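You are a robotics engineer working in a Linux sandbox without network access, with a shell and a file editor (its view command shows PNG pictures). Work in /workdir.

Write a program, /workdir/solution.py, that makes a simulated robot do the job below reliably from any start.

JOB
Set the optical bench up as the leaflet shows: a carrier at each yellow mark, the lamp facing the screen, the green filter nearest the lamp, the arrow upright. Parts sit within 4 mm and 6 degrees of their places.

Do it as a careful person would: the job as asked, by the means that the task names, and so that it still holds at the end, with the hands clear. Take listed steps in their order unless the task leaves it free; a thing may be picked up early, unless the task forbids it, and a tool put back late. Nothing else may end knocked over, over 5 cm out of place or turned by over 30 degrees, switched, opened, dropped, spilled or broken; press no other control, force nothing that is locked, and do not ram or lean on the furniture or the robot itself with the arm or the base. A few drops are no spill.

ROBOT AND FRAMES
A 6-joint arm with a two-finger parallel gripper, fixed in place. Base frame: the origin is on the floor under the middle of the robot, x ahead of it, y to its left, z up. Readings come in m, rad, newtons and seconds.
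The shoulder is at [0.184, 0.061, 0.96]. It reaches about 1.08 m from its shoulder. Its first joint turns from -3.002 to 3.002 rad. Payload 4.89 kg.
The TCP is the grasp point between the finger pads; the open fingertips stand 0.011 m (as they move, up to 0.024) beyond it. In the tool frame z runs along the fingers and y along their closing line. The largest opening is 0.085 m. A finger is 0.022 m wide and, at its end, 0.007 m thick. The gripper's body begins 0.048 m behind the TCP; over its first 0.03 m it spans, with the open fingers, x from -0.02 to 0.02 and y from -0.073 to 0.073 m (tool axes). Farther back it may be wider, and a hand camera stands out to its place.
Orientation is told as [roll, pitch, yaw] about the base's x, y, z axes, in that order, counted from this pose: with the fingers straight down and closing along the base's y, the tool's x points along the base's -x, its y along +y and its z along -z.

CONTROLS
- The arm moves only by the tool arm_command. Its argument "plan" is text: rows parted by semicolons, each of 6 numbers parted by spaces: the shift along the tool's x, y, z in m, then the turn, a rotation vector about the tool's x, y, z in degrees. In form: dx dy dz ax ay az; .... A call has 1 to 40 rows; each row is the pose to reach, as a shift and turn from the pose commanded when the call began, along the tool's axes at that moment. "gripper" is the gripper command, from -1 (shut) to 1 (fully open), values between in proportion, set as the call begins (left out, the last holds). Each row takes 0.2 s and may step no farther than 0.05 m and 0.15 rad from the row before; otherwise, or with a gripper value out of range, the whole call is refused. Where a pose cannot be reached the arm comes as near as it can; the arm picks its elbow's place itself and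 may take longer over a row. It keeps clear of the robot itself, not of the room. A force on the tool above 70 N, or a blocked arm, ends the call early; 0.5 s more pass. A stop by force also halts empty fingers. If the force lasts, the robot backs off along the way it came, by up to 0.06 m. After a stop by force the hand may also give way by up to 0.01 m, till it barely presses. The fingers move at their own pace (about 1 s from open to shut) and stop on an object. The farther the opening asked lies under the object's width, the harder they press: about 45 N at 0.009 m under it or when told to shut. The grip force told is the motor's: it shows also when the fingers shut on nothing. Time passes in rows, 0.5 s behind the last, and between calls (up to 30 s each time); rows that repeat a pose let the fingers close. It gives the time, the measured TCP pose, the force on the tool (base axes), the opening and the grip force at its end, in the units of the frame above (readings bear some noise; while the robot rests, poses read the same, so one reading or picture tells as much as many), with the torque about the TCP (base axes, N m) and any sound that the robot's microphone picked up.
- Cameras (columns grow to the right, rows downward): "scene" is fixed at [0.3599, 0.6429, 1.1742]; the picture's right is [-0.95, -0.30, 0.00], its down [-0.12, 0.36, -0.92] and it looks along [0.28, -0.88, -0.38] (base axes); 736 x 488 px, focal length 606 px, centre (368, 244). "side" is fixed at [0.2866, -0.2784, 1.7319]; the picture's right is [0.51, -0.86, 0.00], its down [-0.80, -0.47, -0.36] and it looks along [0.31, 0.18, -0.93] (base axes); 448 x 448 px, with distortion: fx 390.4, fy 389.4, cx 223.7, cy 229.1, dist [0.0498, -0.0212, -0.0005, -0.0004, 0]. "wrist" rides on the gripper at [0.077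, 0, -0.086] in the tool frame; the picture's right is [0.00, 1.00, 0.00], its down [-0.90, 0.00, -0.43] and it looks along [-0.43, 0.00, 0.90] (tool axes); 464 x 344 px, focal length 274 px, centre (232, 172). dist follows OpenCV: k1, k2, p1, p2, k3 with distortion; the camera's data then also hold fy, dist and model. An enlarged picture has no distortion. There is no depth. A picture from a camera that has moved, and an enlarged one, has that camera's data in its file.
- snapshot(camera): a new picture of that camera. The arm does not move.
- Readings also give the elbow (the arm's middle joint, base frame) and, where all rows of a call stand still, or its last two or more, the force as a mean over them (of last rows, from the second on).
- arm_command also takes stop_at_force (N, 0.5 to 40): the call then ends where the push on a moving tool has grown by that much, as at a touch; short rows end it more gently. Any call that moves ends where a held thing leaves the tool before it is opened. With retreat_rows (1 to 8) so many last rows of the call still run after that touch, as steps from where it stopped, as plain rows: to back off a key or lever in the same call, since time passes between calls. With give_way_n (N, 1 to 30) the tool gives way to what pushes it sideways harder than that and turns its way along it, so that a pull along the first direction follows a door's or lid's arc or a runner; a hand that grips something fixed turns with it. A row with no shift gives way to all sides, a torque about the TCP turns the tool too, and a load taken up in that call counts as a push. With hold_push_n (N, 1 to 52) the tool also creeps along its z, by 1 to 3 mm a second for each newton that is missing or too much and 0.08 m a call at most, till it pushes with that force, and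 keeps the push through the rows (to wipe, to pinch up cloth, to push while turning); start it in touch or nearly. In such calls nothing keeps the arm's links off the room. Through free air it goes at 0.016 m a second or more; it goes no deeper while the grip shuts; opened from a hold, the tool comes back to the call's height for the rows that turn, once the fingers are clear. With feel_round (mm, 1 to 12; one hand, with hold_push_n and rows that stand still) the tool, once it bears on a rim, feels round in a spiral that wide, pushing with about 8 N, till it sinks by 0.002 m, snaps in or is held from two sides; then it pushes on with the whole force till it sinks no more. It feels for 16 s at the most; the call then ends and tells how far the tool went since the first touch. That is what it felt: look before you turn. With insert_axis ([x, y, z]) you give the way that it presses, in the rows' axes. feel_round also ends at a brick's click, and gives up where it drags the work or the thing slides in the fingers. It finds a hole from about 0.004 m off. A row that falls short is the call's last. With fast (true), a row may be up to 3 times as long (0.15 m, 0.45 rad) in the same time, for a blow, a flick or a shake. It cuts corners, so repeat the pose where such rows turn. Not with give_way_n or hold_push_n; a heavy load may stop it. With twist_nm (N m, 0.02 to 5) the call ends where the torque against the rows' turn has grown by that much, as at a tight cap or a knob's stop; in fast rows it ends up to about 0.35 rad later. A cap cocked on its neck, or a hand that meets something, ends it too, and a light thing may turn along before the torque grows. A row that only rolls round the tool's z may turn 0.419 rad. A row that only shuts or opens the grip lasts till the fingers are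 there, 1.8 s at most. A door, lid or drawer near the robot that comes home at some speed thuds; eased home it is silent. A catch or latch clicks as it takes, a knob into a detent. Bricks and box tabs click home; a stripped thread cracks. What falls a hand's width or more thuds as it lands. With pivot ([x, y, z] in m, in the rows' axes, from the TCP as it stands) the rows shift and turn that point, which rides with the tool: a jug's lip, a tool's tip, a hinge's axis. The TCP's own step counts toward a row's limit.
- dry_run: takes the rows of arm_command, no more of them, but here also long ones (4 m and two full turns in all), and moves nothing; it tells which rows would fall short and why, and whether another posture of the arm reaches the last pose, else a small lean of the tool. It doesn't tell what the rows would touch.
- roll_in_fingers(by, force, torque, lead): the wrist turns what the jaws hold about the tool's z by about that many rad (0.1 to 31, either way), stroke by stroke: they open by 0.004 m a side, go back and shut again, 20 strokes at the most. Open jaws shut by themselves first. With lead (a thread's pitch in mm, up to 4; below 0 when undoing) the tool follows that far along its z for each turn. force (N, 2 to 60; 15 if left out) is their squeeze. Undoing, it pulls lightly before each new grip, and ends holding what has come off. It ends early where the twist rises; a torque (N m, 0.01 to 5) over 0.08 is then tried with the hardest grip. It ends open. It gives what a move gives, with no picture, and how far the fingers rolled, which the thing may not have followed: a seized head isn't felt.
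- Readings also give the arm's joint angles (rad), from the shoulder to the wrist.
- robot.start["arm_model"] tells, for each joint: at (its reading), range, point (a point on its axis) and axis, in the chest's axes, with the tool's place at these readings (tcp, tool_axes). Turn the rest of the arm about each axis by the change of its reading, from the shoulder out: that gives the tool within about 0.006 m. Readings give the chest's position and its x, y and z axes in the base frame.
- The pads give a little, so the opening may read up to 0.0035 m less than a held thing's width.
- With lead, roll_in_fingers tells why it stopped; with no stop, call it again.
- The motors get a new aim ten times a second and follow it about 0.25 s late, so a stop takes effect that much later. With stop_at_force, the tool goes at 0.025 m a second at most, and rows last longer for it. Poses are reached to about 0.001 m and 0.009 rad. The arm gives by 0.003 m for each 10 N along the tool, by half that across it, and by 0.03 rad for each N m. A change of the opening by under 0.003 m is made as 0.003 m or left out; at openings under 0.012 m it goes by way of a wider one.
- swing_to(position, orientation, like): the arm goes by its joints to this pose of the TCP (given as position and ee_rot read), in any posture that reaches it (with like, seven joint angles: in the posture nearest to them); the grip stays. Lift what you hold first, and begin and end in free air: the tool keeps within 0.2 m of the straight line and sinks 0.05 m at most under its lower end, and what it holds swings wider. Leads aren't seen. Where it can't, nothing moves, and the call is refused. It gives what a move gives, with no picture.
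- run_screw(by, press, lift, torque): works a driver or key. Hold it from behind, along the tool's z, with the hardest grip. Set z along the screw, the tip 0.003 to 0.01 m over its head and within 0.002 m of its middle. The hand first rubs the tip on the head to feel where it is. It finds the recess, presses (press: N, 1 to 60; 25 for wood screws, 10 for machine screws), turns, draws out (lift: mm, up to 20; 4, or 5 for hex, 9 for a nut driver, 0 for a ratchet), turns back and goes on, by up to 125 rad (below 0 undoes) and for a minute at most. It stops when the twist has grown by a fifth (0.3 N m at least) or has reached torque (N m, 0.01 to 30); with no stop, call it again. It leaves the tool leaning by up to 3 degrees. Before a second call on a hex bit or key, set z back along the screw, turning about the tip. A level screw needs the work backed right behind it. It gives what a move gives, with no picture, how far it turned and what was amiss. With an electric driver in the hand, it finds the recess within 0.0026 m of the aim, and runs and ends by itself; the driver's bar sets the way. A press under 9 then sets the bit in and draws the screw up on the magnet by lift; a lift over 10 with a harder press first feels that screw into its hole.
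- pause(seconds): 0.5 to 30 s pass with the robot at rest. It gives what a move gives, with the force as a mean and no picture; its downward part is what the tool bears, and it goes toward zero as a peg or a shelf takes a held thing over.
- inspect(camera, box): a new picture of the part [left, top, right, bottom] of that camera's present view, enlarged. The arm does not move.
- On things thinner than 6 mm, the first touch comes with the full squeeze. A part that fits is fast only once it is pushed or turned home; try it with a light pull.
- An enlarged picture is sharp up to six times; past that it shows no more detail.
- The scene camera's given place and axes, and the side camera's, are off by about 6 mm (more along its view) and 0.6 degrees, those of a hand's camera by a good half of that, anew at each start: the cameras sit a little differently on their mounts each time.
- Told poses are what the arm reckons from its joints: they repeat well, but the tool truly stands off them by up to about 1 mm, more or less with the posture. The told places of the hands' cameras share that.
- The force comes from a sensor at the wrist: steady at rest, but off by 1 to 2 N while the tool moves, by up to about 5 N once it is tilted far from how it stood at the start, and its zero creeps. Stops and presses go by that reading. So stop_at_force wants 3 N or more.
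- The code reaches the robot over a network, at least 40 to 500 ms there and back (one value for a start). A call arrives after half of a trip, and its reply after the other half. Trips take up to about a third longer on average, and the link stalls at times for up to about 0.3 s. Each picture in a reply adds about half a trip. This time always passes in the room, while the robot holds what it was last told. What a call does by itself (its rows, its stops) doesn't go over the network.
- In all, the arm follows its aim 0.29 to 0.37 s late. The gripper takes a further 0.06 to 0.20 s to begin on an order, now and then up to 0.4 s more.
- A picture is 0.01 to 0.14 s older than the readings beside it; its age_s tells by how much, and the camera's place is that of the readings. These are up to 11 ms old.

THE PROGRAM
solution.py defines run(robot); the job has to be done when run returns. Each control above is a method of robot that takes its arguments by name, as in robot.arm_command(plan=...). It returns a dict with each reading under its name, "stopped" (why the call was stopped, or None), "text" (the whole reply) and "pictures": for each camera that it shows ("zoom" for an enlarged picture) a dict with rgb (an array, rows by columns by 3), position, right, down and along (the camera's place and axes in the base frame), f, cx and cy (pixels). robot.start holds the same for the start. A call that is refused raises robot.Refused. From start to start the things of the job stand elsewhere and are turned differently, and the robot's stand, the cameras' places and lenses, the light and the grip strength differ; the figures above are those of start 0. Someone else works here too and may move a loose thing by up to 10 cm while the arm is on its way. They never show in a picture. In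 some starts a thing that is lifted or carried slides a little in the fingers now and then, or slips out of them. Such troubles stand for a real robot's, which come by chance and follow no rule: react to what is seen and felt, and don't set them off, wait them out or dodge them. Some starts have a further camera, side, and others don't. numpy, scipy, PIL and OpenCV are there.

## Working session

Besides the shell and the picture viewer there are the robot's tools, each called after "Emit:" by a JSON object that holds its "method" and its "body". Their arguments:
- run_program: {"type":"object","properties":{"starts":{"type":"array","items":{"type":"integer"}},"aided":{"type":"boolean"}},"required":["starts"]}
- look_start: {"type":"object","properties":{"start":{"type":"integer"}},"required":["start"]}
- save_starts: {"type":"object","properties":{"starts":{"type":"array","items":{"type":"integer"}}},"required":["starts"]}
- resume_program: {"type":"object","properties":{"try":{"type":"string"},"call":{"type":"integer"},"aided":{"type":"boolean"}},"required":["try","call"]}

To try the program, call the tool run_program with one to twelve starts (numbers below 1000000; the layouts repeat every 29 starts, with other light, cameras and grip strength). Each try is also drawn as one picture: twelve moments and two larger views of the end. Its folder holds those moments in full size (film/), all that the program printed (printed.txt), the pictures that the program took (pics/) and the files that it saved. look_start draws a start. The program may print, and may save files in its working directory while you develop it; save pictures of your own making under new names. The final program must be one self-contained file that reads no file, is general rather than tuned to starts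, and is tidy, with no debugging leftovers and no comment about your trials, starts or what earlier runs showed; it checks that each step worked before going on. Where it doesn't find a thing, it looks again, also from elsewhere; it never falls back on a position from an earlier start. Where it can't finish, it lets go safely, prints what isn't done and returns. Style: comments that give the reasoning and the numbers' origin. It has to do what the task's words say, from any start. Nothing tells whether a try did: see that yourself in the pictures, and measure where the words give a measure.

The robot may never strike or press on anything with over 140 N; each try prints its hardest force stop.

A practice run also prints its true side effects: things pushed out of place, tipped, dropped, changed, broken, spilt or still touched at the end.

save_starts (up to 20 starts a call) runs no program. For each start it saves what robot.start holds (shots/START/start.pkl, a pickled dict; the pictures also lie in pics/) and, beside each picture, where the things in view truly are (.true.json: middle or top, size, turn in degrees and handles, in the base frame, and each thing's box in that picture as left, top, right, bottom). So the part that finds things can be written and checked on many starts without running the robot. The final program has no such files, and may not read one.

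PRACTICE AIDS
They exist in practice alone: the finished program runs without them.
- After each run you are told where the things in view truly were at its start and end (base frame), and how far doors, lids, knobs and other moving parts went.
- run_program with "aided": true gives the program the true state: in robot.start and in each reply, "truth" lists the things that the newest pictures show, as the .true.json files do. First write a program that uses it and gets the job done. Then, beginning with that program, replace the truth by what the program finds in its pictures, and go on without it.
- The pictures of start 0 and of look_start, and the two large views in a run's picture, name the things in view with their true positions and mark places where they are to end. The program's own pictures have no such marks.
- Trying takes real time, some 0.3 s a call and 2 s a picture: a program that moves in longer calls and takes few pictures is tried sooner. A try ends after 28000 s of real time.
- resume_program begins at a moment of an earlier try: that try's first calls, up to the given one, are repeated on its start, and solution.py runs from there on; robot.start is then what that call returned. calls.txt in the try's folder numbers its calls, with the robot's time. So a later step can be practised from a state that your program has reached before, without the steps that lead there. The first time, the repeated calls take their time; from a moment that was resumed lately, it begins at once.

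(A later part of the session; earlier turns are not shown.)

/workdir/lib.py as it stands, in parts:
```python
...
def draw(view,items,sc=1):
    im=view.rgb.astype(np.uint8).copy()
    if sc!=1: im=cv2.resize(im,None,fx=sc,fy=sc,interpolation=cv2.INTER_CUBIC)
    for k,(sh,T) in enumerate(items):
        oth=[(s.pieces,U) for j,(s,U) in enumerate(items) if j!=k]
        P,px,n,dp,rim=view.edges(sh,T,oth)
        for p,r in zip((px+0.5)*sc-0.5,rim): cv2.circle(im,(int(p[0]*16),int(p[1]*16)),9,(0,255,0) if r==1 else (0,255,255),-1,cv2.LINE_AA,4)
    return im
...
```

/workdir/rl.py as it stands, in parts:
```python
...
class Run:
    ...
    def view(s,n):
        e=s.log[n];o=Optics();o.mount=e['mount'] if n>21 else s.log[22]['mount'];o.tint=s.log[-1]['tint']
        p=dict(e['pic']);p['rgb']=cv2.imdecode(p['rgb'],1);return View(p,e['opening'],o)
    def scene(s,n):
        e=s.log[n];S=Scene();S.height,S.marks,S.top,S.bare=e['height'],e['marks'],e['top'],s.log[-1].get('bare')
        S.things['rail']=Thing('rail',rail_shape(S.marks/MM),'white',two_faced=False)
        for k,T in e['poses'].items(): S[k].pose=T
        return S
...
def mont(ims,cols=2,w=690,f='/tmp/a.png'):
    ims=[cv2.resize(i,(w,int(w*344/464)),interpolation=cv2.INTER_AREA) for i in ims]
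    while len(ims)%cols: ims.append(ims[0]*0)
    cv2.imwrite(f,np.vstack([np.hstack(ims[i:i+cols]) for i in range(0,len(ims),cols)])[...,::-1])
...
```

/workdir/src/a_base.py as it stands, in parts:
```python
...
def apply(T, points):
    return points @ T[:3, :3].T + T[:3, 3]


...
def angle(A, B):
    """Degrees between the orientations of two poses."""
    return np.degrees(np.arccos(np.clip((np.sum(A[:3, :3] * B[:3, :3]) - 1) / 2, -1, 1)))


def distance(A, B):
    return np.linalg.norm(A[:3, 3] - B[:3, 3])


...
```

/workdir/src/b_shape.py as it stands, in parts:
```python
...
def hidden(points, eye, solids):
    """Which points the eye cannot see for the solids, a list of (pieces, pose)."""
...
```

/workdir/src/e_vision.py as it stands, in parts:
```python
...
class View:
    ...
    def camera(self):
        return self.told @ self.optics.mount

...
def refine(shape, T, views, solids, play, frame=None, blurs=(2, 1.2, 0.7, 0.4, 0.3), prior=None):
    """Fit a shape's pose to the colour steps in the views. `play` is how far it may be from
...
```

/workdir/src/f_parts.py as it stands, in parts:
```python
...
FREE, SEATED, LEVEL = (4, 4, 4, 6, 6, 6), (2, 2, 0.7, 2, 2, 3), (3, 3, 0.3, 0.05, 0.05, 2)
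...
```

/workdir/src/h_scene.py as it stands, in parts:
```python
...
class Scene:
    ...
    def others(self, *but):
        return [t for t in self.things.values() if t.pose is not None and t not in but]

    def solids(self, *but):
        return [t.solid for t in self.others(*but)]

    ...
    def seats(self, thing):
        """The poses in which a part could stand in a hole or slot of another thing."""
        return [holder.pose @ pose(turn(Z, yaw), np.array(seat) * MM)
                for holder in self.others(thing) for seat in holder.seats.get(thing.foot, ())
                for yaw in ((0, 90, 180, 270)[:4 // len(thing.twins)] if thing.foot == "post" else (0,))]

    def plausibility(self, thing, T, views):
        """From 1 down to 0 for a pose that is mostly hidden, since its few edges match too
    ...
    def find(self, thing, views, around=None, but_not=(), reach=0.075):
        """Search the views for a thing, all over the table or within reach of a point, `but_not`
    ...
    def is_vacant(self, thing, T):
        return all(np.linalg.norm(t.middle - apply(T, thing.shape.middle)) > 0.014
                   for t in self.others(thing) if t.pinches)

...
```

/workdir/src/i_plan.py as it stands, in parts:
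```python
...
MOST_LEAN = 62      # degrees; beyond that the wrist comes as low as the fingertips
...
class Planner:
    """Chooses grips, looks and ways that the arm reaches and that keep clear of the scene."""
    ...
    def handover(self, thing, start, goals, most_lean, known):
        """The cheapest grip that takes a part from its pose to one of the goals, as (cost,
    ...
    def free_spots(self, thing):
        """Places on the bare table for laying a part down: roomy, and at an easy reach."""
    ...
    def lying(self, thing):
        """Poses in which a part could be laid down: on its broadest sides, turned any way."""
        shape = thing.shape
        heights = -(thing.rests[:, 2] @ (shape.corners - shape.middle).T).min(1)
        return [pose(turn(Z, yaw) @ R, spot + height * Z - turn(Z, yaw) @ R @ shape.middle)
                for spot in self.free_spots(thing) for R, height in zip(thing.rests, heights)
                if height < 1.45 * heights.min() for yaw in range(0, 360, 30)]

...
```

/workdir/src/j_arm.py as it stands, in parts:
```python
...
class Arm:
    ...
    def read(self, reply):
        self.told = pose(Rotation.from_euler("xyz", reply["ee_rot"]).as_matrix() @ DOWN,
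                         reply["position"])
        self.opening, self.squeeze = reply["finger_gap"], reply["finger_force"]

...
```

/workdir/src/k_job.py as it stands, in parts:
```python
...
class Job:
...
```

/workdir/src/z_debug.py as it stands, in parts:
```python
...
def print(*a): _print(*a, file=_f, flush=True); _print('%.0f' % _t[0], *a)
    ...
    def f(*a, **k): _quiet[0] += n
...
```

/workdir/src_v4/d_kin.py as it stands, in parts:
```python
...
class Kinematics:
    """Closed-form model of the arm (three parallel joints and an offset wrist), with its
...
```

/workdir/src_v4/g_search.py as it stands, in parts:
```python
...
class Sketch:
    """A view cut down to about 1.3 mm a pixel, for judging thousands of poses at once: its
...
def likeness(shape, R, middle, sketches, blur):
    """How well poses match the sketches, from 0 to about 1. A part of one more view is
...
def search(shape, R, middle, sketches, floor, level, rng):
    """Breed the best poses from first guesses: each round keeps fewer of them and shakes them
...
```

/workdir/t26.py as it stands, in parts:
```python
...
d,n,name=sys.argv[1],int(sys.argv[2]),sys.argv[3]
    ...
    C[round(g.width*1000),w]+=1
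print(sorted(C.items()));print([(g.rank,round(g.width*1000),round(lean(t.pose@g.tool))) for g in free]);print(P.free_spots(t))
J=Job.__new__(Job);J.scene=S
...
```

View /tmp/a.png

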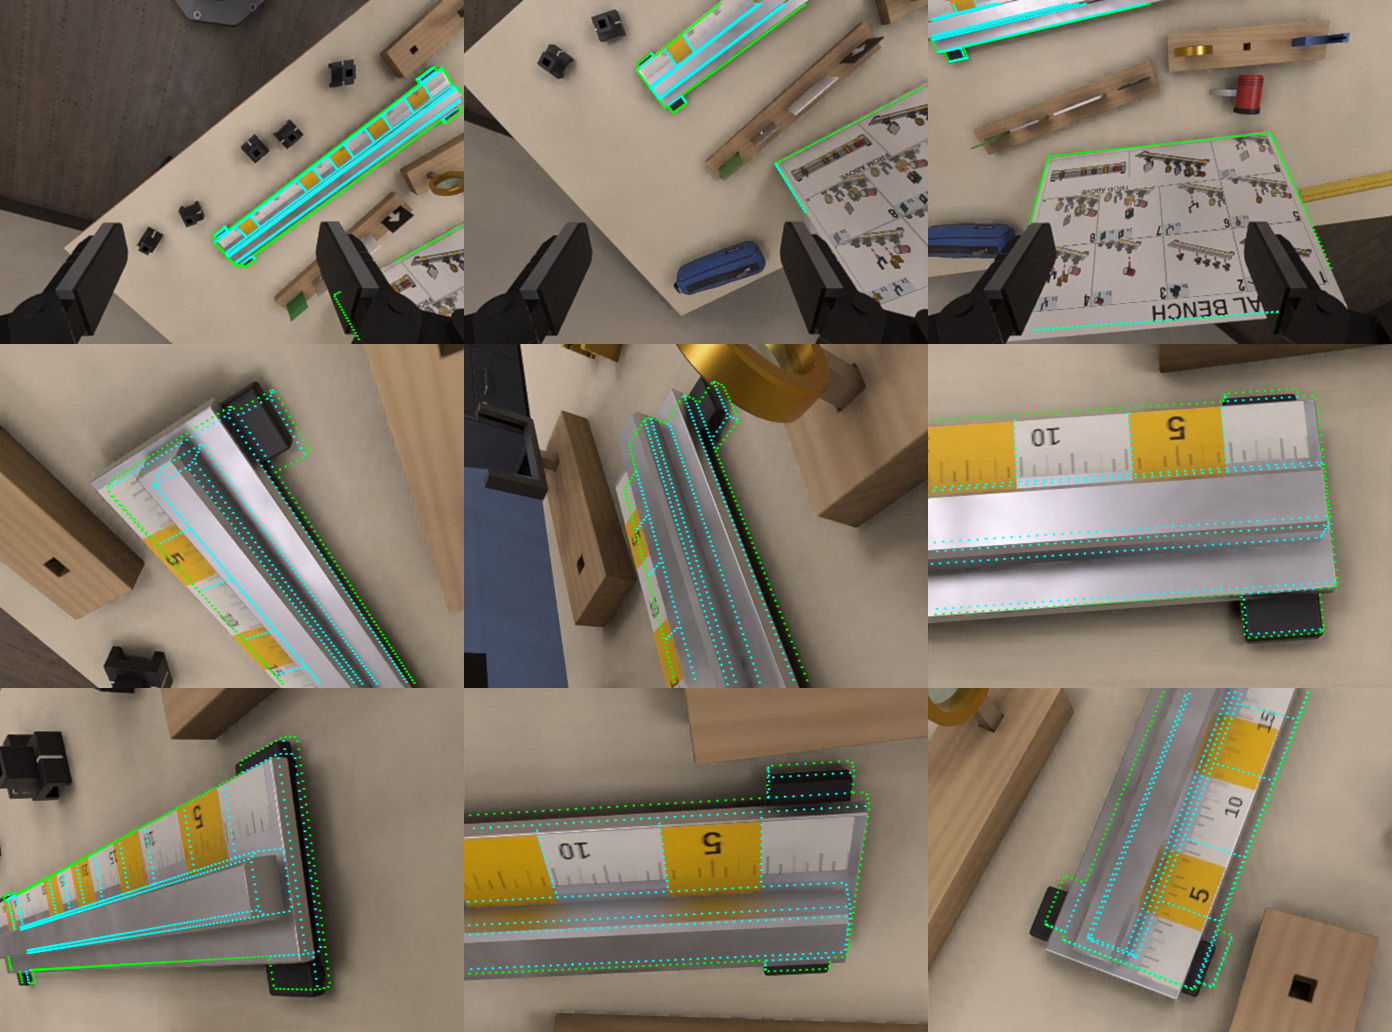

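```bash
cd /workdir && grep -nE "plan|DROP|DRAG|NO PLAN|^[a-z]|mis |== (lamp|lens|aperture|carrier 2)" runs/018_start374/log.txt | cut -c1-170 | head -90
```

```text
27: 134.3| 133   plan 0.7 rank 0.6 w 22 lean 0 0 room 0.008 0.008 direct +0
43: 177.4| 136   mis 0.18 [ 0.1 -0.1  0.7] [-0.  -0.  -0.2]
44: 177.4| 136 == carrier 2
47: 188.1| 138   plan 0.6 rank 0.6 w 22 lean 0 0 room 0.008 0.008 direct +0
54: 207.7| 139 DROP carrier 2 11 12 [ 779.  -404.5  814.9] [ 0.2  0.  91.3]
55:carrier 2: the arm was stopped on its way
61: 307.4| 205   NO PLAN
62: 307.4| 205   DRAG None
63:carrier 2: no grip on the carrier 2 is free
66: 344.0| 249   NO PLAN
67: 344.0| 249   DRAG None
68:carrier 2: no grip on the carrier 2 is free
73: 445.2| 257   mis 0.64 [ 2.6 -0.1  0.2] [-0.1 -0.1  0.1]
77: 455.8| 259   plan 0.7 rank 0.6 w 22 lean 0 0 room 0.008 0.008 direct +0
93: 495.1| 262   mis 0.19 [ 0.4 -0.5  0.5] [-0.3  0.1  0. ]
97: 506.1| 263   plan 0.7 rank 0.6 w 22 lean 0 0 room 0.008 0.008 direct +0
113: 548.0| 267   mis 0.12 [0.  0.4 0.2] [0.  0.1 0. ]
117: 558.0| 268   plan 0.7 rank 0.6 w 22 lean 0 0 room 0.008 0.008 direct +0
133: 602.1| 272   mis 0.12 [ 0.2 -0.1  0.2] [-0.3 -0.4 -0.5]
134: 602.1| 272 == lamp
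140: 626.3| 274   mis 0.34 [0.4 0.1 1.3] [-0.   0.  -0.2]
141: 626.3| 282   plan 0.1 rank 0.0 w 62 lean 6 6 room 0.008 0.008 VIA [767.1 314.6 772.6] [133.6  -3.6 114.1]
156: 698.1| 290   mis 0.26 [ 0.2 -0.2  1. ] [-0.2  0.  -0.1]
157: 698.1| 294   plan 0.0 rank 0.0 w 62 lean 2 2 room 0.008 0.008 VIA [767.8 314.  746.7] [107.9  -2.1 138.2]
172: 762.6| 298   mis 0.24 [ 0.2 -0.   0.9] [-0.2 -0.  -0.1]
173: 762.6| 302   plan 0.0 rank 0.0 w 62 lean 2 2 room 0.008 0.008 VIA [768.1 313.7 745.2] [106.5  -1.8 139.7]
188: 826.5| 307   mis 0.25 [ 0.3 -0.2  0.9] [-0.2 -0.  -0.1]
189: 826.5| 310   plan 0.0 rank 0.0 w 62 lean 2 2 room 0.008 0.008 VIA [768.1 313.6 745. ] [106.3  -1.6 139.9]
204: 890.4| 315   mis 0.26 [ 0.3 -0.3  0.9] [-0.   0.  -0.2]
205: 890.4| 318   plan 0.0 rank 0.0 w 62 lean 2 2 room 0.008 0.008 VIA [768.1 313.5 745. ] [106.3  -1.4 139.9]
220: 954.0| 323   mis 0.21 [ 0.3 -0.1  0.8] [-0.2 -0.1 -0.1]
221: 954.0| 326   plan 0.0 rank 0.0 w 62 lean 2 2 room 0.008 0.008 VIA [768.1 313.5 745.1] [106.4  -1.3 140. ]
236:1017.1| 330   mis 0.32 [ 0.3 -0.2  1.2] [-0.1  0.  -0.2]
237:1017.1| 333   plan 0.0 rank 0.0 w 62 lean 2 2 room 0.008 0.008 VIA [768.1 313.4 745. ] [106.4  -1.4 140.1]
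252:1080.7| 338   mis 0.31 [ 0.4 -0.   1.2] [ 0.  -0.1 -0.1]
253:1080.7| 341   plan 0.0 rank 0.0 w 62 lean 2 2 room 0.008 0.008 VIA [768.1 313.3 744.9] [106.3  -1.2 140.2]
268:1145.1| 346   mis 0.28 [ 0.2 -0.1  1.1] [ 0.   0.1 -0.2]
269:1145.1| 350   plan 0.0 rank 0.0 w 62 lean 2 2 room 0.008 0.008 VIA [768.1 313.3 745. ] [106.4  -1.1 140.2]
284:1209.5| 355   mis 0.33 [ 0.3 -0.   1.3] [-0.   0.  -0.1]
285:1209.5| 358   plan 0.0 rank 0.0 w 62 lean 2 2 room 0.008 0.008 VIA [768.1 313.1 744.9] [106.5  -1.  140.5]
298:1262.8| 362 == carrier 2
301:1274.0| 362   mis 0.78 [2.9 0.2 1.3] [-0.  -0.2  0.1]
302:1274.0| 390   plan 0.6 rank 0.6 w 59 lean 0 0 room 0.008 0.008 VIA [631.1 250.  754.6] [-69.3  69.3 -69.3]
309:1328.5| 391 DROP double frame 6 9 [657.4 225.8 812.7] [-68.5  70.9 -70.9]
310:double frame: the arm was stopped on its way
315:1409.8| 406 == carrier 2
318:1423.8| 407   mis 0.75 [2.7 0.1 1.1] [-0.   0.2  0. ]
319:1423.8| 409   plan 5.6 rank 1.8 w 59 lean 45 45 room 0.008 0.008 direct +0
335:1482.7| 414   mis 0.16 [-0.3 -0.4 -0.4] [ 0.1  0.  -0.2]
342:1506.4| 415   mis 0.26 [ 0.4 -0.3  0.9] [-0.2  0.1 -0. ]
343:1506.4| 419   plan 0.0 rank 0.0 w 59 lean 0 0 room 0.008 0.008 direct +0
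359:1559.4| 424   mis 0.21 [-0.5 -0.3 -0.6] [ 0.  -0.  -0.2]
360:1559.4| 424 == lens
366:1579.8| 426   mis 0.16 [-0.2  0.3  0.6] [ 0.1  0.  -0.2]
367:1579.8| 431   plan 1.0 rank 0.0 w 56 lean 22 23 room 0.008 0.008 direct +0
374:1603.1| 432 DROP lens 1 20 [886.  -25.3 821.5] [ 0.2 -0.  90.2]
375:lens: the arm was stopped on its way
384:1712.1| 467   mis 0.11 [-0.1  0.2  0.4] [ 0.1 -0.  -0.1]
385:1712.1| 502   NO PLAN
386:1712.1| 502   DRAG None
387:lens: no grip on the lens is free
393:1761.9| 505   mis 0.17 [-0.1  0.3  0.6] [ 0.2  0.1 -0. ]
394:1761.9| 542   NO PLAN
395:1761.9| 542   DRAG None
396:lens: no grip on the lens is free
402:1811.5| 544   mis 0.11 [-0.2  0.4  0.3] [ 0.4  0.1 -0.2]
403:1811.5| 579   NO PLAN
404:1811.5| 579   DRAG None
405:lens: no grip on the lens is free
412:1865.0| 581   mis 0.08 [-0.1  0.3  0.2] [ 0.4  0.2 -0.2]
413:1865.0| 585   plan 1.5 rank 1.5 w 8 lean 0 0 room 0.008 0.008 direct +0
430:1917.7| 589   mis 0.14 [-0.3  0.8  0.3] [ 0.9 -0.  -0.1]
437:1939.5| 592   mis 0.13 [-0.1 -0.5 -0.2] [-0.  -0.  -0.2]
438:1939.5| 594   plan 3.8 rank 0.6 w 50 lean 28 30 room 0.008 0.008 direct +8
454:1993.4| 598   mis 0.13 [ 0.1 -0.6  0.1] [-0.4 -0.2 -0.6]
461:2012.7| 600   mis 0.18 [-0.1 -0.6 -0.5] [-0.2 -0.1 -0.7]
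462:2012.7| 603   plan 1.8 rank 1.8 w 50 lean 1 0 room 0.008 0.008 direct +0
469:2036.8| 604 DROP arrow 13 22 [ 838.9 -353.6  905.2] [-0.9 -1.1 38. ]
471:arrow: the arm was stopped on its way
480:2150.4| 635   mis 0.20 [-0.1 -0.7 -0.5] [-0.1  0.  -0.7]
481:2150.4| 664   plan 7.9 rank 5.4 w 56 lean 27 15 room 0.008 0.008 VIA [730.   22.  742.2] [-90.   0.   0.]
496:2237.9| 668   mis 0.17 [-0.1 -0.7 -0.1] [-0.1 -0.  -0.7]
497:2237.9| 670   plan 7.7 rank 2.4 w 50 lean 60 30 room 0.008 0.008 direct +0
513:2303.1| 673   mis 0.19 [-0.6 -0.7  0.1] [-1.1 -0.1  0.2]
514:2303.1| 673 == aperture
520:2321.5| 675   mis 0.24 [-0.5 -0.3 -0.7] [ 0.1  0.  -0.2]
521:2321.5| 679   plan 2.6 rank 1.8 w 50 lean 17 15 room 0.008 0.008 direct +0
528:2343.9| 680 DROP aperture 12 22 [ 850.9 -400.1  905.3] [ 4.7  0.9 44. ]
530:aperture: the arm was stopped on its way
539:2456.5| 713   mis 0.18 [-0.5 -0.3 -0.4] [ 0.1  0.  -0.2]
```

```bash
cd /workdir && grep -n -B9 "squarely" runs/018_start369/log.txt | cut -c1-170; grep -n -B5 "squarely" runs/018_start368/log.txt | cut -c1-170; grep -n -A8 "DROP filter" runs/018_start368/log.txt | cut -c1-170;  grep -n -A30 "DROP aperture" runs/018_start369/log.txt | grep -E "gone|DROP|find" | cut -c1-170
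```

```text
515-1997.2| 440    fit double frame v391 q 0.85 d [-0.  0.  0.] [-0.  0. -0.]
516-1997.2| 440   mis 0.09 [-0.1 -0.3  0.1] [ 0.  -0.  -0.1]
517-1997.2| 460   plan 13.1 rank 6.9 w 56 lean 36 53 room 0.008 0.008 VIA [616.  345.8 742.7] [-87.8  23.5 -23.5]
518-2020.0| 460    jaws 72.0 -> 72.5 0N [0.8, -0.2, -1.2]
519-2025.0| 460    fit filter v392 q 0.67 d [ 0.3 -0.4 -0.2] [-0.1 -0.   0.2]
520-2028.3| 460    fit filter v393 q 0.68 d [-0.3 -0.7  0. ] [-0.   0.   0.1]
521-2028.3| 460    settle [0.  0.1 0.1] [-0.1  0.1  0.1]
522-2030.2| 460    jaws 47.0 -> 50.0 18N [-1.2, -0.2, -2.0]
523-2031.8| 460    jaws 72.0 -> 72.0 0N [-1.4, 0.1, -2.3]
524:filter: the jaws did not close squarely on the filter
--
529-2052.7| 465    fit double frame v399 q 0.86 d [-0. -0.  0.] [-0.  0. -0.]
530-2052.7| 465   mis 0.09 [-0.1 -0.3  0.2] [-0.   0.1 -0.2]
531-2052.7| 484   plan 14.6 rank 7.9 w 56 lean 31 60 room 0.008 0.008 VIA [616.  345.8 742.7] [-87.8  23.5 -23.5]
532-2074.7| 484    jaws 72.0 -> 72.0 0N [0.7, -0.6, -1.0]
533-2079.1| 484    fit filter v400 q 0.64 d [ 0.5 -0.7  0.1] [ 0.  -0.   0.2]
534-2082.4| 485    fit filter v401 q 0.67 d [-0.3 -0.8 -0.1] [0.  0.  0.1]
535-2082.4| 485    settle [ 0.4  0.1 -0.4] [0.1 0.1 0.2]
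536-2084.7| 485    jaws 47.0 -> 50.0 18N [-0.9, -0.5, -1.9]
537-2086.1| 485    jaws 72.0 -> 72.0 0N [-0.9, -0.1, -2.6]
538:filter: the jaws did not close squarely on the filter
421-2770.9| 708    fit aperture v609 q 0.72 d [-0.  -0.4 -0.2] [-0. -0. -0.]
422-2773.8| 708    fit aperture v610 q 0.66 d [ 0.2  0.1 -0.2] [-0. -0. -0.]
423-2773.8| 708    settle [-0.4  0.1 -0.8] [-0.3 -0.2 -0. ]
424-2775.8| 708    jaws 47.0 -> 46.0 8N [1.5, 0.8, 10.1]
425-2777.9| 708    jaws 72.0 -> 72.4 0N [0.2, 0.5, 0.6]
426:aperture: the jaws did not close squarely on the aperture
--
435-2840.3| 734    fit aperture v617 q 0.69 d [ 0.1 -0.4 -0.2] [ 0.1 -0.  -0.1]
436-2843.4| 734    fit aperture v618 q 0.67 d [0.1 0.  0.1] [ 0.3 -0.1 -0.1]
437-2843.4| 734    settle [-0.3  0.2  0.1] [-0.2  0.1 -0.2]
438-2845.6| 734    jaws 47.0 -> 45.6 8N [1.3, 0.9, 8.4]
439-2847.6| 734    jaws 72.0 -> 72.4 0N [0.2, 0.5, 0.8]
440:aperture: the jaws did not close squarely on the aperture
327:1257.1| 369 DROP filter 5 31 [ 882.7 -543.8  902.1] [ 0.8  0.9 98.3]
328-1258.5| 369    SOUND ['heard: thud']
329-filter: the arm was stopped on its way
330-1261.1| 369    jaws 41.0 -> 40.8 0N [-0.1, 0.5, 0.2]
331-1316.3| 380   find filter v270 0.64 ([0.9684, -0.7841, 0.7409], 91)
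332-1388.5| 391   find filter v288 0.04 ([0.894, -0.7266, 0.8362], 66)
333-1388.5| 394   find filter v288 0.01 ([0.869, -0.369, 0.7768], 89)
334-1458.5| 406   find filter v305 0.02 ([0.7514, -0.3735, 0.8499], 90)
335-1458.5| 408   find filter v305 0.02 ([0.8688, -0.3661, 0.7716], 1)
392:1513.3| 343 DROP aperture 8 21 [ 864.8 -131.8  909.3] [   2.2   -1.7 -110.4]
396-1570.1| 360   find aperture v313 0.66 ([0.7977, -0.1737, 0.7423], 90)
397-1593.3| 361   find aperture v316 0.57 ([0.7976, -0.1738, 0.7424], 90)
400-1604.6| 362   find single frame v319 0.90 ([0.725, -0.019, 0.8242], 0)
413-1684.0| 402   find aperture v326 0.46 ([0.6289, 0.37, 0.7427], 90)
416-1696.6| 403   find single frame v329 0.87 ([0.7249, -0.0189, 0.824], 0)
```

```bash
cd /workdir && export OMP_NUM_THREADS=1; sed -n 55,73p runs/018_start374/log.txt | cut -c1-140; sed -n 505,514p runs/018_start369/log.txt | cut -c1-140; grep -n "aperture v" runs/018_start374/log.txt | sed -n 5,60p | grep -B1 -A1 "3[12][0-9][0-9]\.[0-9]|" | cut -c1-140 | tail -8; cat > t24.py <<'EOF'
exec(open('rl.py').read().split("if __name__")[0])
import re
ims=[]
def last(d,name,t):
    R=Run(d);n=max(e['n'] for e in R.log if e['t']<t and any(f[0]==name for f in e['fits']));print(d,name,n);S=R.scene(n+1)
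    return [draw(R.view(k),[(t.shape,t.pose) for t in S.others() if t.pinches]) for k in (n-2,n-1,n)]
ims+=last('018_start374','carrier 2',308)+last('018_start374','lens',1712)+last('018_start374','aperture',3264)+last('018_start369','filter',1997)+last('018_start368','aperture',2760)
mont(ims,3,420)
EOF
python3 t24.py
```

```text
carrier 2: the arm was stopped on its way
 212.4| 139    jaws 13.0 -> 12.4 0N [-0.2, 0.3, 0.6]
 275.6| 153   find carrier 2 v57 0.41 ([0.7794, -0.4022, 0.7841], 0)
 275.6| 163   find carrier 2 v57 0.34 ([0.7799, -0.4019, 0.7606], 178)
 307.4| 167   find carrier 2 v60 0.39 ([0.7794, -0.4021, 0.7611], 180)
 307.4| 167    fit carrier 2 v60 q 0.64 d [-0.  -0.  -0.1] [-0.1  0.1  0. ]
 307.4| 205   NO PLAN
 307.4| 205   DRAG None
carrier 2: no grip on the carrier 2 is free
 344.0| 208   find carrier 2 v63 0.39 ([0.7794, -0.4022, 0.7611], 180)
 344.0| 209    fit carrier 2 v63 q 0.65 d [-0.   0.1  0.1] [0.4 0.  0.1]
 344.0| 249   NO PLAN
 344.0| 249   DRAG None
carrier 2: no grip on the carrier 2 is free
 380.6| 252   find carrier 2 v66 0.61 ([0.7793, -0.4022, 0.7846], 0)
 380.6| 252    fit carrier 2 v66 q 0.88 d [-0.  0.  0.] [-0. -0.  0.]
 445.2| 257   find carrier 2 v83 0.78 ([0.7793, -0.4022, 0.7845], 0)
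 445.2| 257    fit carrier 2 v83 q 0.89 d [ 0. -0. -0.] [0. 0. 0.]
 445.2| 257   mis 0.64 [ 2.6 -0.1  0.2] [-0.1 -0.1  0.1]
1961.8| 434   mis 0.19 [-0.8  0.4 -0.6] [-0.   0.5 -0. ]
1961.8| 434 == wide frame
1976.4| 435   find wide frame v385 0.53 ([0.7231, -0.239, 0.8242], 0)
1976.4| 435    fit wide frame v385 q 0.75 d [ 0.  -0.1  0.2] [-0.1 -0.   0. ]
1976.4| 435   mis 0.17 [0.1 0.2 0.7] [ 0.   0.1 -0.3]
1976.4| 435 == filter
1986.7| 439   find filter v388 0.33 ([0.7234, 0.0718, 0.8562], 90)
1986.7| 439    fit filter v388 q 0.60 d [ 0.2  0.1 -0. ] [0.2 0.1 0.1]
1986.7| 439 == double frame
1997.2| 440   find double frame v391 0.60 ([0.7257, 0.0618, 0.8245], 0)
570:3083.6| 961    fit aperture v538 q 0.60 d [ 0.  -0.1 -0. ] [-0.2 -0.   0.3]
571:3150.5| 968   find aperture v555 0.18 ([0.8251, -0.4421, 0.773], 15)
573:3213.9| 983   find aperture v572 0.13 ([0.7754, -0.107, 0.8534], 8)
574:3213.9| 996   find aperture v572 0.24 ([0.9672, -0.3919, 0.7671], 105)
575:3252.6|1000   find aperture v575 0.30 ([0.9662, -0.3894, 0.7663], 93)
576:3252.6|1000    fit aperture v575 q 0.57 d [-0.8  0.3  0.5] [ 2.6 -4.5  3.5]
584:3305.1|1048   find aperture v581 0.31 ([0.9654, -0.3892, 0.7665], 91)
018_start374 carrier 2 60
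018_start374 lens 299
018_start374 aperture 575
018_start369 filter 388
018_start368 aperture 605
```

View /tmp/a.png

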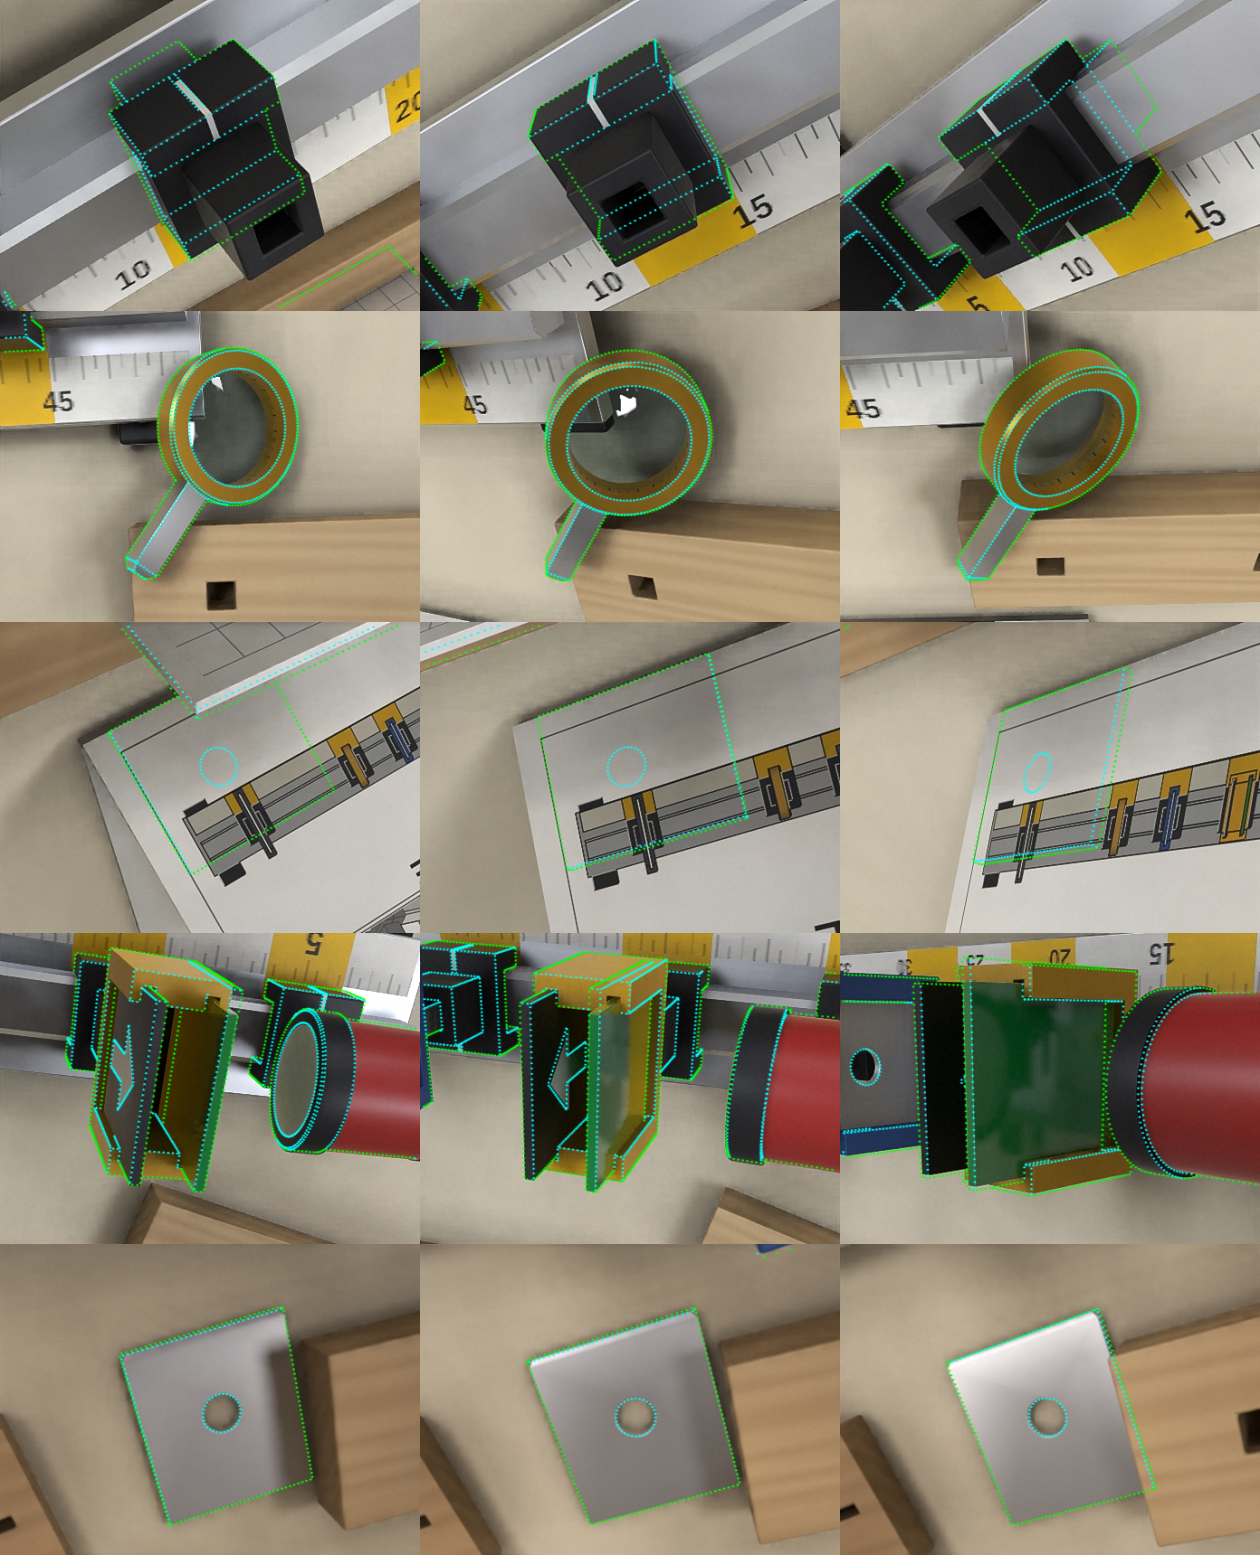

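```bash
cd /workdir && export OMP_NUM_THREADS=1 OPENBLAS_NUM_THREADS=1; sed -n 408,455p runs/018_start368/log.txt | grep -E "find ap|plan|jaws|held" | cut -c1-140; sed -n 531,571p runs/018_start374/log.txt | grep -vE "single|fit carr" | cut -c1-140; grep -n "filter" runs/018_start369/log.txt | grep -E "find|gone" | cut -c1-120
python3 - <<'EOF'
import glob,re,collections,numpy as np
Q=collections.defaultdict(list)
for f in glob.glob('/workdir/runs/01[3-8]_start*/log.txt'):
    L=open(f).read().split('\n')
    for a,b in zip(L,L[1:]):
        m=re.search(r'find (.*?) v(\d+) ([\d.]+)',a);k=re.search(r'fit (.*?) v(\d+) q ([\d.]+)',b)
        if m and k and m[1]==k[1] and m[2]==k[2]: Q[m[1].rstrip('12345')].append((float(k[3]),float(m[3])))
for n,q in Q.items(): q=np.array(q);print('%-13s'%n,len(q),np.percentile(q[:,0],[0,2,5,10,50]).round(2),np.percentile(q[:,1],[0,2,5,10,50]).round(2))
EOF
sed -i 's/;print(\[(g.rank,round(g.width\*1000),round(lean(t.pose@g.tool))) for g in free\])/;print([(g.rank,round(g.width*1000),round(lean(t.pose@g.tool))) for g in free][:20])/' t26.py; python3 t26.py 018_start374 303 lens
```

```text
2637.6| 644    jaws 41.1 -> 40.8 0N [-0.6, 0.9, 1.2]
2685.4| 666   find aperture v602 0.47 ([0.8458, -0.1933, 0.7423], 90)
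2685.4| 679   find aperture v602 0.47 ([0.8458, -0.1933, 0.7423], 90)
2721.7| 680   find aperture v605 0.57 ([0.8464, -0.1931, 0.7408], 90)
2732.3| 707   plan 7.4 rank 5.4 w 56 lean 0 0 room 0.008 0.008 VIA [636.  205.8 741.2] [-87.8  23.5 -23.5]
2761.1| 708    jaws 72.0 -> 72.4 0N [2.2, -1.3, 0.2]
2775.8| 708    jaws 47.0 -> 46.0 8N [1.5, 0.8, 10.1]
2777.9| 708    jaws 72.0 -> 72.4 0N [0.2, 0.5, 0.6]
aperture: the jaws did not close squarely on the aperture
2793.5| 709   find aperture v613 0.56 ([0.8397, -0.1937, 0.7412], 90)
2804.1| 732   plan 7.7 rank 5.4 w 56 lean 0 0 room 0.008 0.008 VIA [625.8 244.  741.2] [-52.4  90.7 -90.7]
2829.5| 734    jaws 72.0 -> 72.4 0N [-0.9, 1.4, 1.4]
2845.6| 734    jaws 47.0 -> 45.6 8N [1.3, 0.9, 8.4]
2847.6| 734    jaws 72.0 -> 72.4 0N [0.2, 0.5, 0.8]
aperture: the jaws did not close squarely on the aperture
2864.1| 735   find aperture v621 0.56 ([0.8339, -0.1948, 0.7413], 90)
2874.5| 764   plan 8.6 rank 6.4 w 50 lean 0 0 room 0.008 0.008 VIA [622.  230.  741.2] [-69.3  69.3 -69.3]
2905.8| 765    jaws 66.1 -> 66.4 0N [2.2, -1.5, 0.0]
2918.5| 765    jaws 41.1 -> 50.0 30N [0.5, 0.4, 1.6]
2926.1| 766    held v627 q 0.74 [-1.1 -0.1  0.9] [-0.3  0.4  0.1] SLID 1.8 0.5
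2933.3| 767    held v628 q 0.75 [-1.2  0.3  0.1] [-0.2  1.2  0.8] SLID 1.4 1.0
2348.3| 680    jaws 41.1 -> 41.2 0N [0.0, -0.7, 0.3]
2408.2| 696   find aperture v418 0.47 ([0.8422, -0.4157, 0.7595], 92)
2408.2| 709   find aperture v418 0.49 ([0.8421, -0.4156, 0.7597], 88)
2445.2| 712   find aperture v421 0.33 ([0.8418, -0.4154, 0.76], 88)
2445.2| 712    fit aperture v421 q 0.67 d [-0.3  0.   0.1] [-0.   0.1 -0. ]
2456.5| 713   mis 0.18 [-0.5 -0.3 -0.4] [ 0.1  0.  -0.2]
2456.5| 766   NO PLAN
2456.5| 771   DRAG ('[ 846.1 -410.9  784.9] [  63.5 -153.3    8.4]', array([ 6., 14.,  0.]))
2489.2| 772    jaws 0.0 -> 0.0 21N [0.6, -1.4, 0.7]
2502.3| 772    STOP stopped in row 10: F [-0.3, -0.4, 0.7] []
2575.9| 777   find aperture v441 0.56 ([0.8476, -0.4037, 0.7596], 88)
2575.9| 777    fit aperture v441 q 0.72 d [ 0.  -0.1 -0.1] [-0.1  0.1 -0.1]
2584.6| 778   mis 0.20 [-0.5 -0.3 -0.6] [ 0.   0.1 -0.2]
2584.6| 822   NO PLAN
2584.6| 825   DRAG ('[ 837.1 -380.5  785. ] [  -0.  -168.7   15.7]', array([ 32., 243.,   0.]))
2617.2| 826    jaws 0.0 -> 0.0 18N [0.0, -1.7, 0.7]
2629.2| 826    STOP stopped in row 9: F [-0.2, -0.2, 1.4] []
2685.8| 828   gone aperture
2685.8| 837   find aperture v458 0.13 ([0.7753, -0.1071, 0.8535], 8)
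2685.8| 846   find aperture v458 0.16 ([0.8276, -0.3829, 0.7464], 101)
2716.4| 849   find aperture v461 0.19 ([0.8277, -0.3835, 0.7712], 10)
2777.0| 861   find aperture v478 0.10 ([1.1229, -0.7913, 0.7719], 141)
2777.0| 871   find aperture v478 0.11 ([0.8952, -0.3635, 0.7723], 1)
2857.3| 885   find aperture v495 0.12 ([1.1134, -0.0333, 0.7426], 90)
2857.3| 896   find aperture v495 0.14 ([0.7807, -0.3218, 0.8517], 5)
2890.1| 900   find aperture v498 0.15 ([0.7788, -0.3212, 0.8526], 4)
2950.6| 914   find aperture v515 0.13 ([0.7756, -0.107, 0.8534], 8)
2950.6| 928   find aperture v515 0.21 ([0.9666, -0.3873, 0.7678], 114)
2988.4| 931   find aperture v518 0.22 ([0.9674, -0.3863, 0.7672], 70)
2988.4| 931    fit aperture v518 q 0.42 d [-0.3  0.5 -0. ] [ 2.1 -3.8  3.1]
3050.4| 946   find aperture v535 0.12 ([1.0548, -0.8092, 0.7407], 88)
3050.4| 958   find aperture v535 0.15 ([0.849, -0.3575, 0.7816], 71)
3083.6| 961   find aperture v538 0.37 ([0.8286, -0.4203, 0.7723], 30)
3083.6| 961    fit aperture v538 q 0.60 d [ 0.  -0.1 -0. ] [-0.2 -0.   0.3]
3150.5| 968   find aperture v555 0.18 ([0.8251, -0.4421, 0.773], 15)
10:  93.6|  49   find filter v14 0.52 ([0.8918, -0.2445, 0.7725], 1)
296:1135.6| 269   find filter v226 0.61 ([0.8914, -0.2449, 0.7723], 1)
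316:1196.7| 279   find filter v237 0.29 ([0.7262, 0.0716, 0.8528], 0)
511:1986.7| 439   find filter v388 0.33 ([0.7234, 0.0718, 0.8562], 90)
525:2043.2| 464   find filter v396 0.33 ([0.7229, 0.0713, 0.856], 89)
539:2097.3| 488   find filter v404 0.31 ([0.7256, 0.0709, 0.8528], 1)
595:2254.8| 509   find filter v446 0.32 ([0.7256, 0.0709, 0.8528], 0)
carrier       514 [0.64 0.74 0.76 0.78 0.85] [0.39 0.44 0.49 0.52 0.61]
lamp          91 [0.72 0.74 0.76 0.76 0.83] [0.54 0.59 0.62 0.65 0.72]
double frame  181 [0.54 0.73 0.76 0.77 0.84] [0.36 0.49 0.56 0.62 0.75]
single frame  101 [0.75 0.77 0.79 0.8  0.86] [0.65 0.7  0.72 0.73 0.87]
lens          66 [0.73 0.75 0.76 0.78 0.82] [0.57 0.62 0.64 0.66 0.76]
wide frame    104 [0.65 0.7  0.71 0.74 0.83] [0.45 0.5  0.52 0.55 0.74]
filter        97 [0.56 0.6  0.68 0.74 0.82] [0.29 0.31 0.33 0.4  0.65]
arrow         79 [0.7  0.73 0.75 0.76 0.85] [0.36 0.39 0.43 0.44 0.65]
aperture      69 [0.42 0.58 0.59 0.6  0.72] [0.22 0.24 0.25 0.29 0.48]
screen        65 [0.61 0.67 0.68 0.69 0.77] [0.28 0.35 0.39 0.45 0.66]
[[-0.6147  0.0625 -0.7863  0.8739]
 [-0.661   0.5031  0.5567 -0.056 ]
 [ 0.4304  0.862  -0.2679  0.7773]
 [ 0.      0.      0.      1.    ]] 0.00030686821861136693 [('long holder', np.float64(0.6)), ('rail', np.float64(0.7))]
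[((10, 'carrier 5'), 6), ((10, 'long holder'), 224), ((10, 'reach'), 152), ((10, 'wrist-single frame'), 32), ((10, 'wrist-wide frame'), 10), ((12, 'carrier 5'), 235), ((12, 'long holder'), 21), ((12, 'rail'), 35), ((12, 'table'), 29), ((12, 'wrist-single frame'), 18), ((56, 'carrier 5'), 1), ((56, 'long holder'), 159), ((56, 'reach'), 83), ((56, 'table'), 149), ((56, 'wrist-wide frame'), 54)]
[]
[[0.67   0.25   0.7407]
 [0.73   0.05   0.7407]]
drag None 1.0251998901367188e-05
(False, ['NOPLAN 0s'])
```

```bash
cd /workdir && export OMP_NUM_THREADS=1 OPENBLAS_NUM_THREADS=1; cat > t24.py <<'EOF'
exec(open('rl.py').read().split("if __name__")[0])
R=Run('018_start369');S=R.scene(388);t=S['filter'];V=[R.view(n) for n in (386,387,388)];print(t.pose)
W=R.scene(389)['filter'].pose
for T in [t.pose,W]+[T for T in S.seats(t) if distance(T,t.pose)<0.05]:
    T,q=refine(t.shape,T,V,S.solids(t),SEATED,blurs=(2,1.3,.8,.5));sk=[Sketch(v,t.middle,[]) for v in V]
    print('%.2f'%q,likeness(t.shape,T[None,:3,:3],apply(T,t.shape.middle)[None],sk,1),S.plausibility(t,T,V),apply(T,t.shape.middle),T[2,2],S.is_vacant(t,T),1 - np.mean([hidden(apply(T,t.shape.probes), v.camera[:3, 3], S.solids(t)) for v in V]))
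print(S.find(t,V,t.middle))
R=Run('018_start374');n=[e['n'] for e in R.log if e['t']<762.7][-1];S=R.scene(n);K=Kinematics(R.log[-1]['start']);P=Planner(K,S);J=Job.__new__(Job);J.scene=S;t=S['lamp']
print(t.pose,t.rests[:,2]);goals=J.goals(t);known={};left=P.lying(t);print(len(left),P.free_spots(t))
print('direct',P.handover(t,t.pose,goals,MOST_LEAN,known))
for lev in range(3):
    onward=[(P.handover(t,T,goals,MOST_LEAN-3,known),T) for T in left];left=[T for s,T in onward if not s];onward=[(s,T) for s,T in onward if s]
    print(lev,len(onward))
    for s,T in onward[:14]:
        f=P.handover(t,t.pose,[T],MOST_LEAN,known);print('   %.1f w%.0f'%(s[0],1000*s[1].width),T[:3,3],T[2,:3].round(2),'%.0f'%angle(T,t.pose),f and round(f[0],1))
    goals=[T for _,T in onward]
EOF
python3 t24.py
```

```text
[[-1.     -0.0074 -0.0029  0.7263]
 [ 0.0074 -1.     -0.0056  0.0717]
 [-0.0028 -0.0057  1.      0.8247]
 [ 0.      0.      0.      1.    ]]
0.79 [0.326] 0.62015503875969 [0.726  0.0714 0.853 ] 0.999994450224744 True 0.4767441860465116
0.60 [0.3115] 1 [0.7233 0.0719 0.8562] 0.008713931596642634 True 0.7984496124031008
0.79 [0.1755] 0.29285099052540914 [0.7254 0.0527 0.8529] 0.9999860858559525 False 0.22480620155038755
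0.78 [0.2503] 0.5684754521963824 [0.7259 0.0713 0.8532] 0.9999920359155603 True 0.48062015503875966
(array([[-0.0067, -0.0113,  0.9999,  0.6954],
       [-0.0177, -0.9998, -0.0114,  0.0721],
       [ 0.9998, -0.0177,  0.0065,  0.856 ],
       [ 0.    ,  0.    ,  0.    ,  1.    ]]), np.float64(0.33457210095992623))
[[-0.2636 -0.0729  0.9619  0.7672]
 [ 0.0477 -0.9969 -0.0625  0.3141]
 [ 0.9635  0.0294  0.2662  0.7449]
 [ 0.      0.      0.      1.    ]] [[ 0.9656  0.0265  0.2587]
 [ 0.      1.      0.    ]
 [-0.     -1.      0.    ]
 [-0.9625  0.0265  0.2701]]
48 [[0.69   0.29   0.7407]
 [0.81   0.31   0.7407]]
direct None
0 21
   2.6 w62 [0.6479 0.2902 0.7448] [-0.96  0.03  0.27] 176 None
   2.6 w62 [0.6535 0.2691 0.7448] [-0.96  0.03  0.27] 168 None
   2.6 w62 [0.6688 0.2537 0.7448] [-0.96  0.03  0.27] 161 None
   2.6 w62 [0.6898 0.2479 0.7448] [-0.96  0.03  0.27] 155 None
   2.6 w62 [0.7109 0.2535 0.7448] [-0.96  0.03  0.27] 151 None
   2.6 w62 [0.7263 0.2688 0.7448] [-0.96  0.03  0.27] 149 None
   2.7 w62 [0.7321 0.2898 0.7448] [-0.96  0.03  0.27] 149 None
   2.7 w62 [0.7265 0.3109 0.7448] [-0.96  0.03  0.27] 151 None
   2.7 w62 [0.7112 0.3263 0.7448] [-0.96  0.03  0.27] 155 None
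   2.6 w62 [0.6902 0.3321 0.7448] [-0.96  0.03  0.27] 161 None
   2.6 w62 [0.6691 0.3265 0.7448] [-0.96  0.03  0.27] 168 None
   2.6 w62 [0.6537 0.3112 0.7448] [-0.96  0.03  0.27] 176 None
   2.7 w62 [0.8098 0.2679 0.7448] [-0.96  0.03  0.27] 155 None
   2.6 w62 [0.8309 0.2735 0.7448] [-0.96  0.03  0.27] 151 None
1 3
   0.0 w62 [0.7679 0.3102 0.7448] [-0.96  0.03  0.27] 176 None
   0.0 w62 [0.7735 0.2891 0.7448] [-0.96  0.03  0.27] 168 None
   0.0 w62 [0.7888 0.2737 0.7448] [-0.96  0.03  0.27] 161 None
2 0
```

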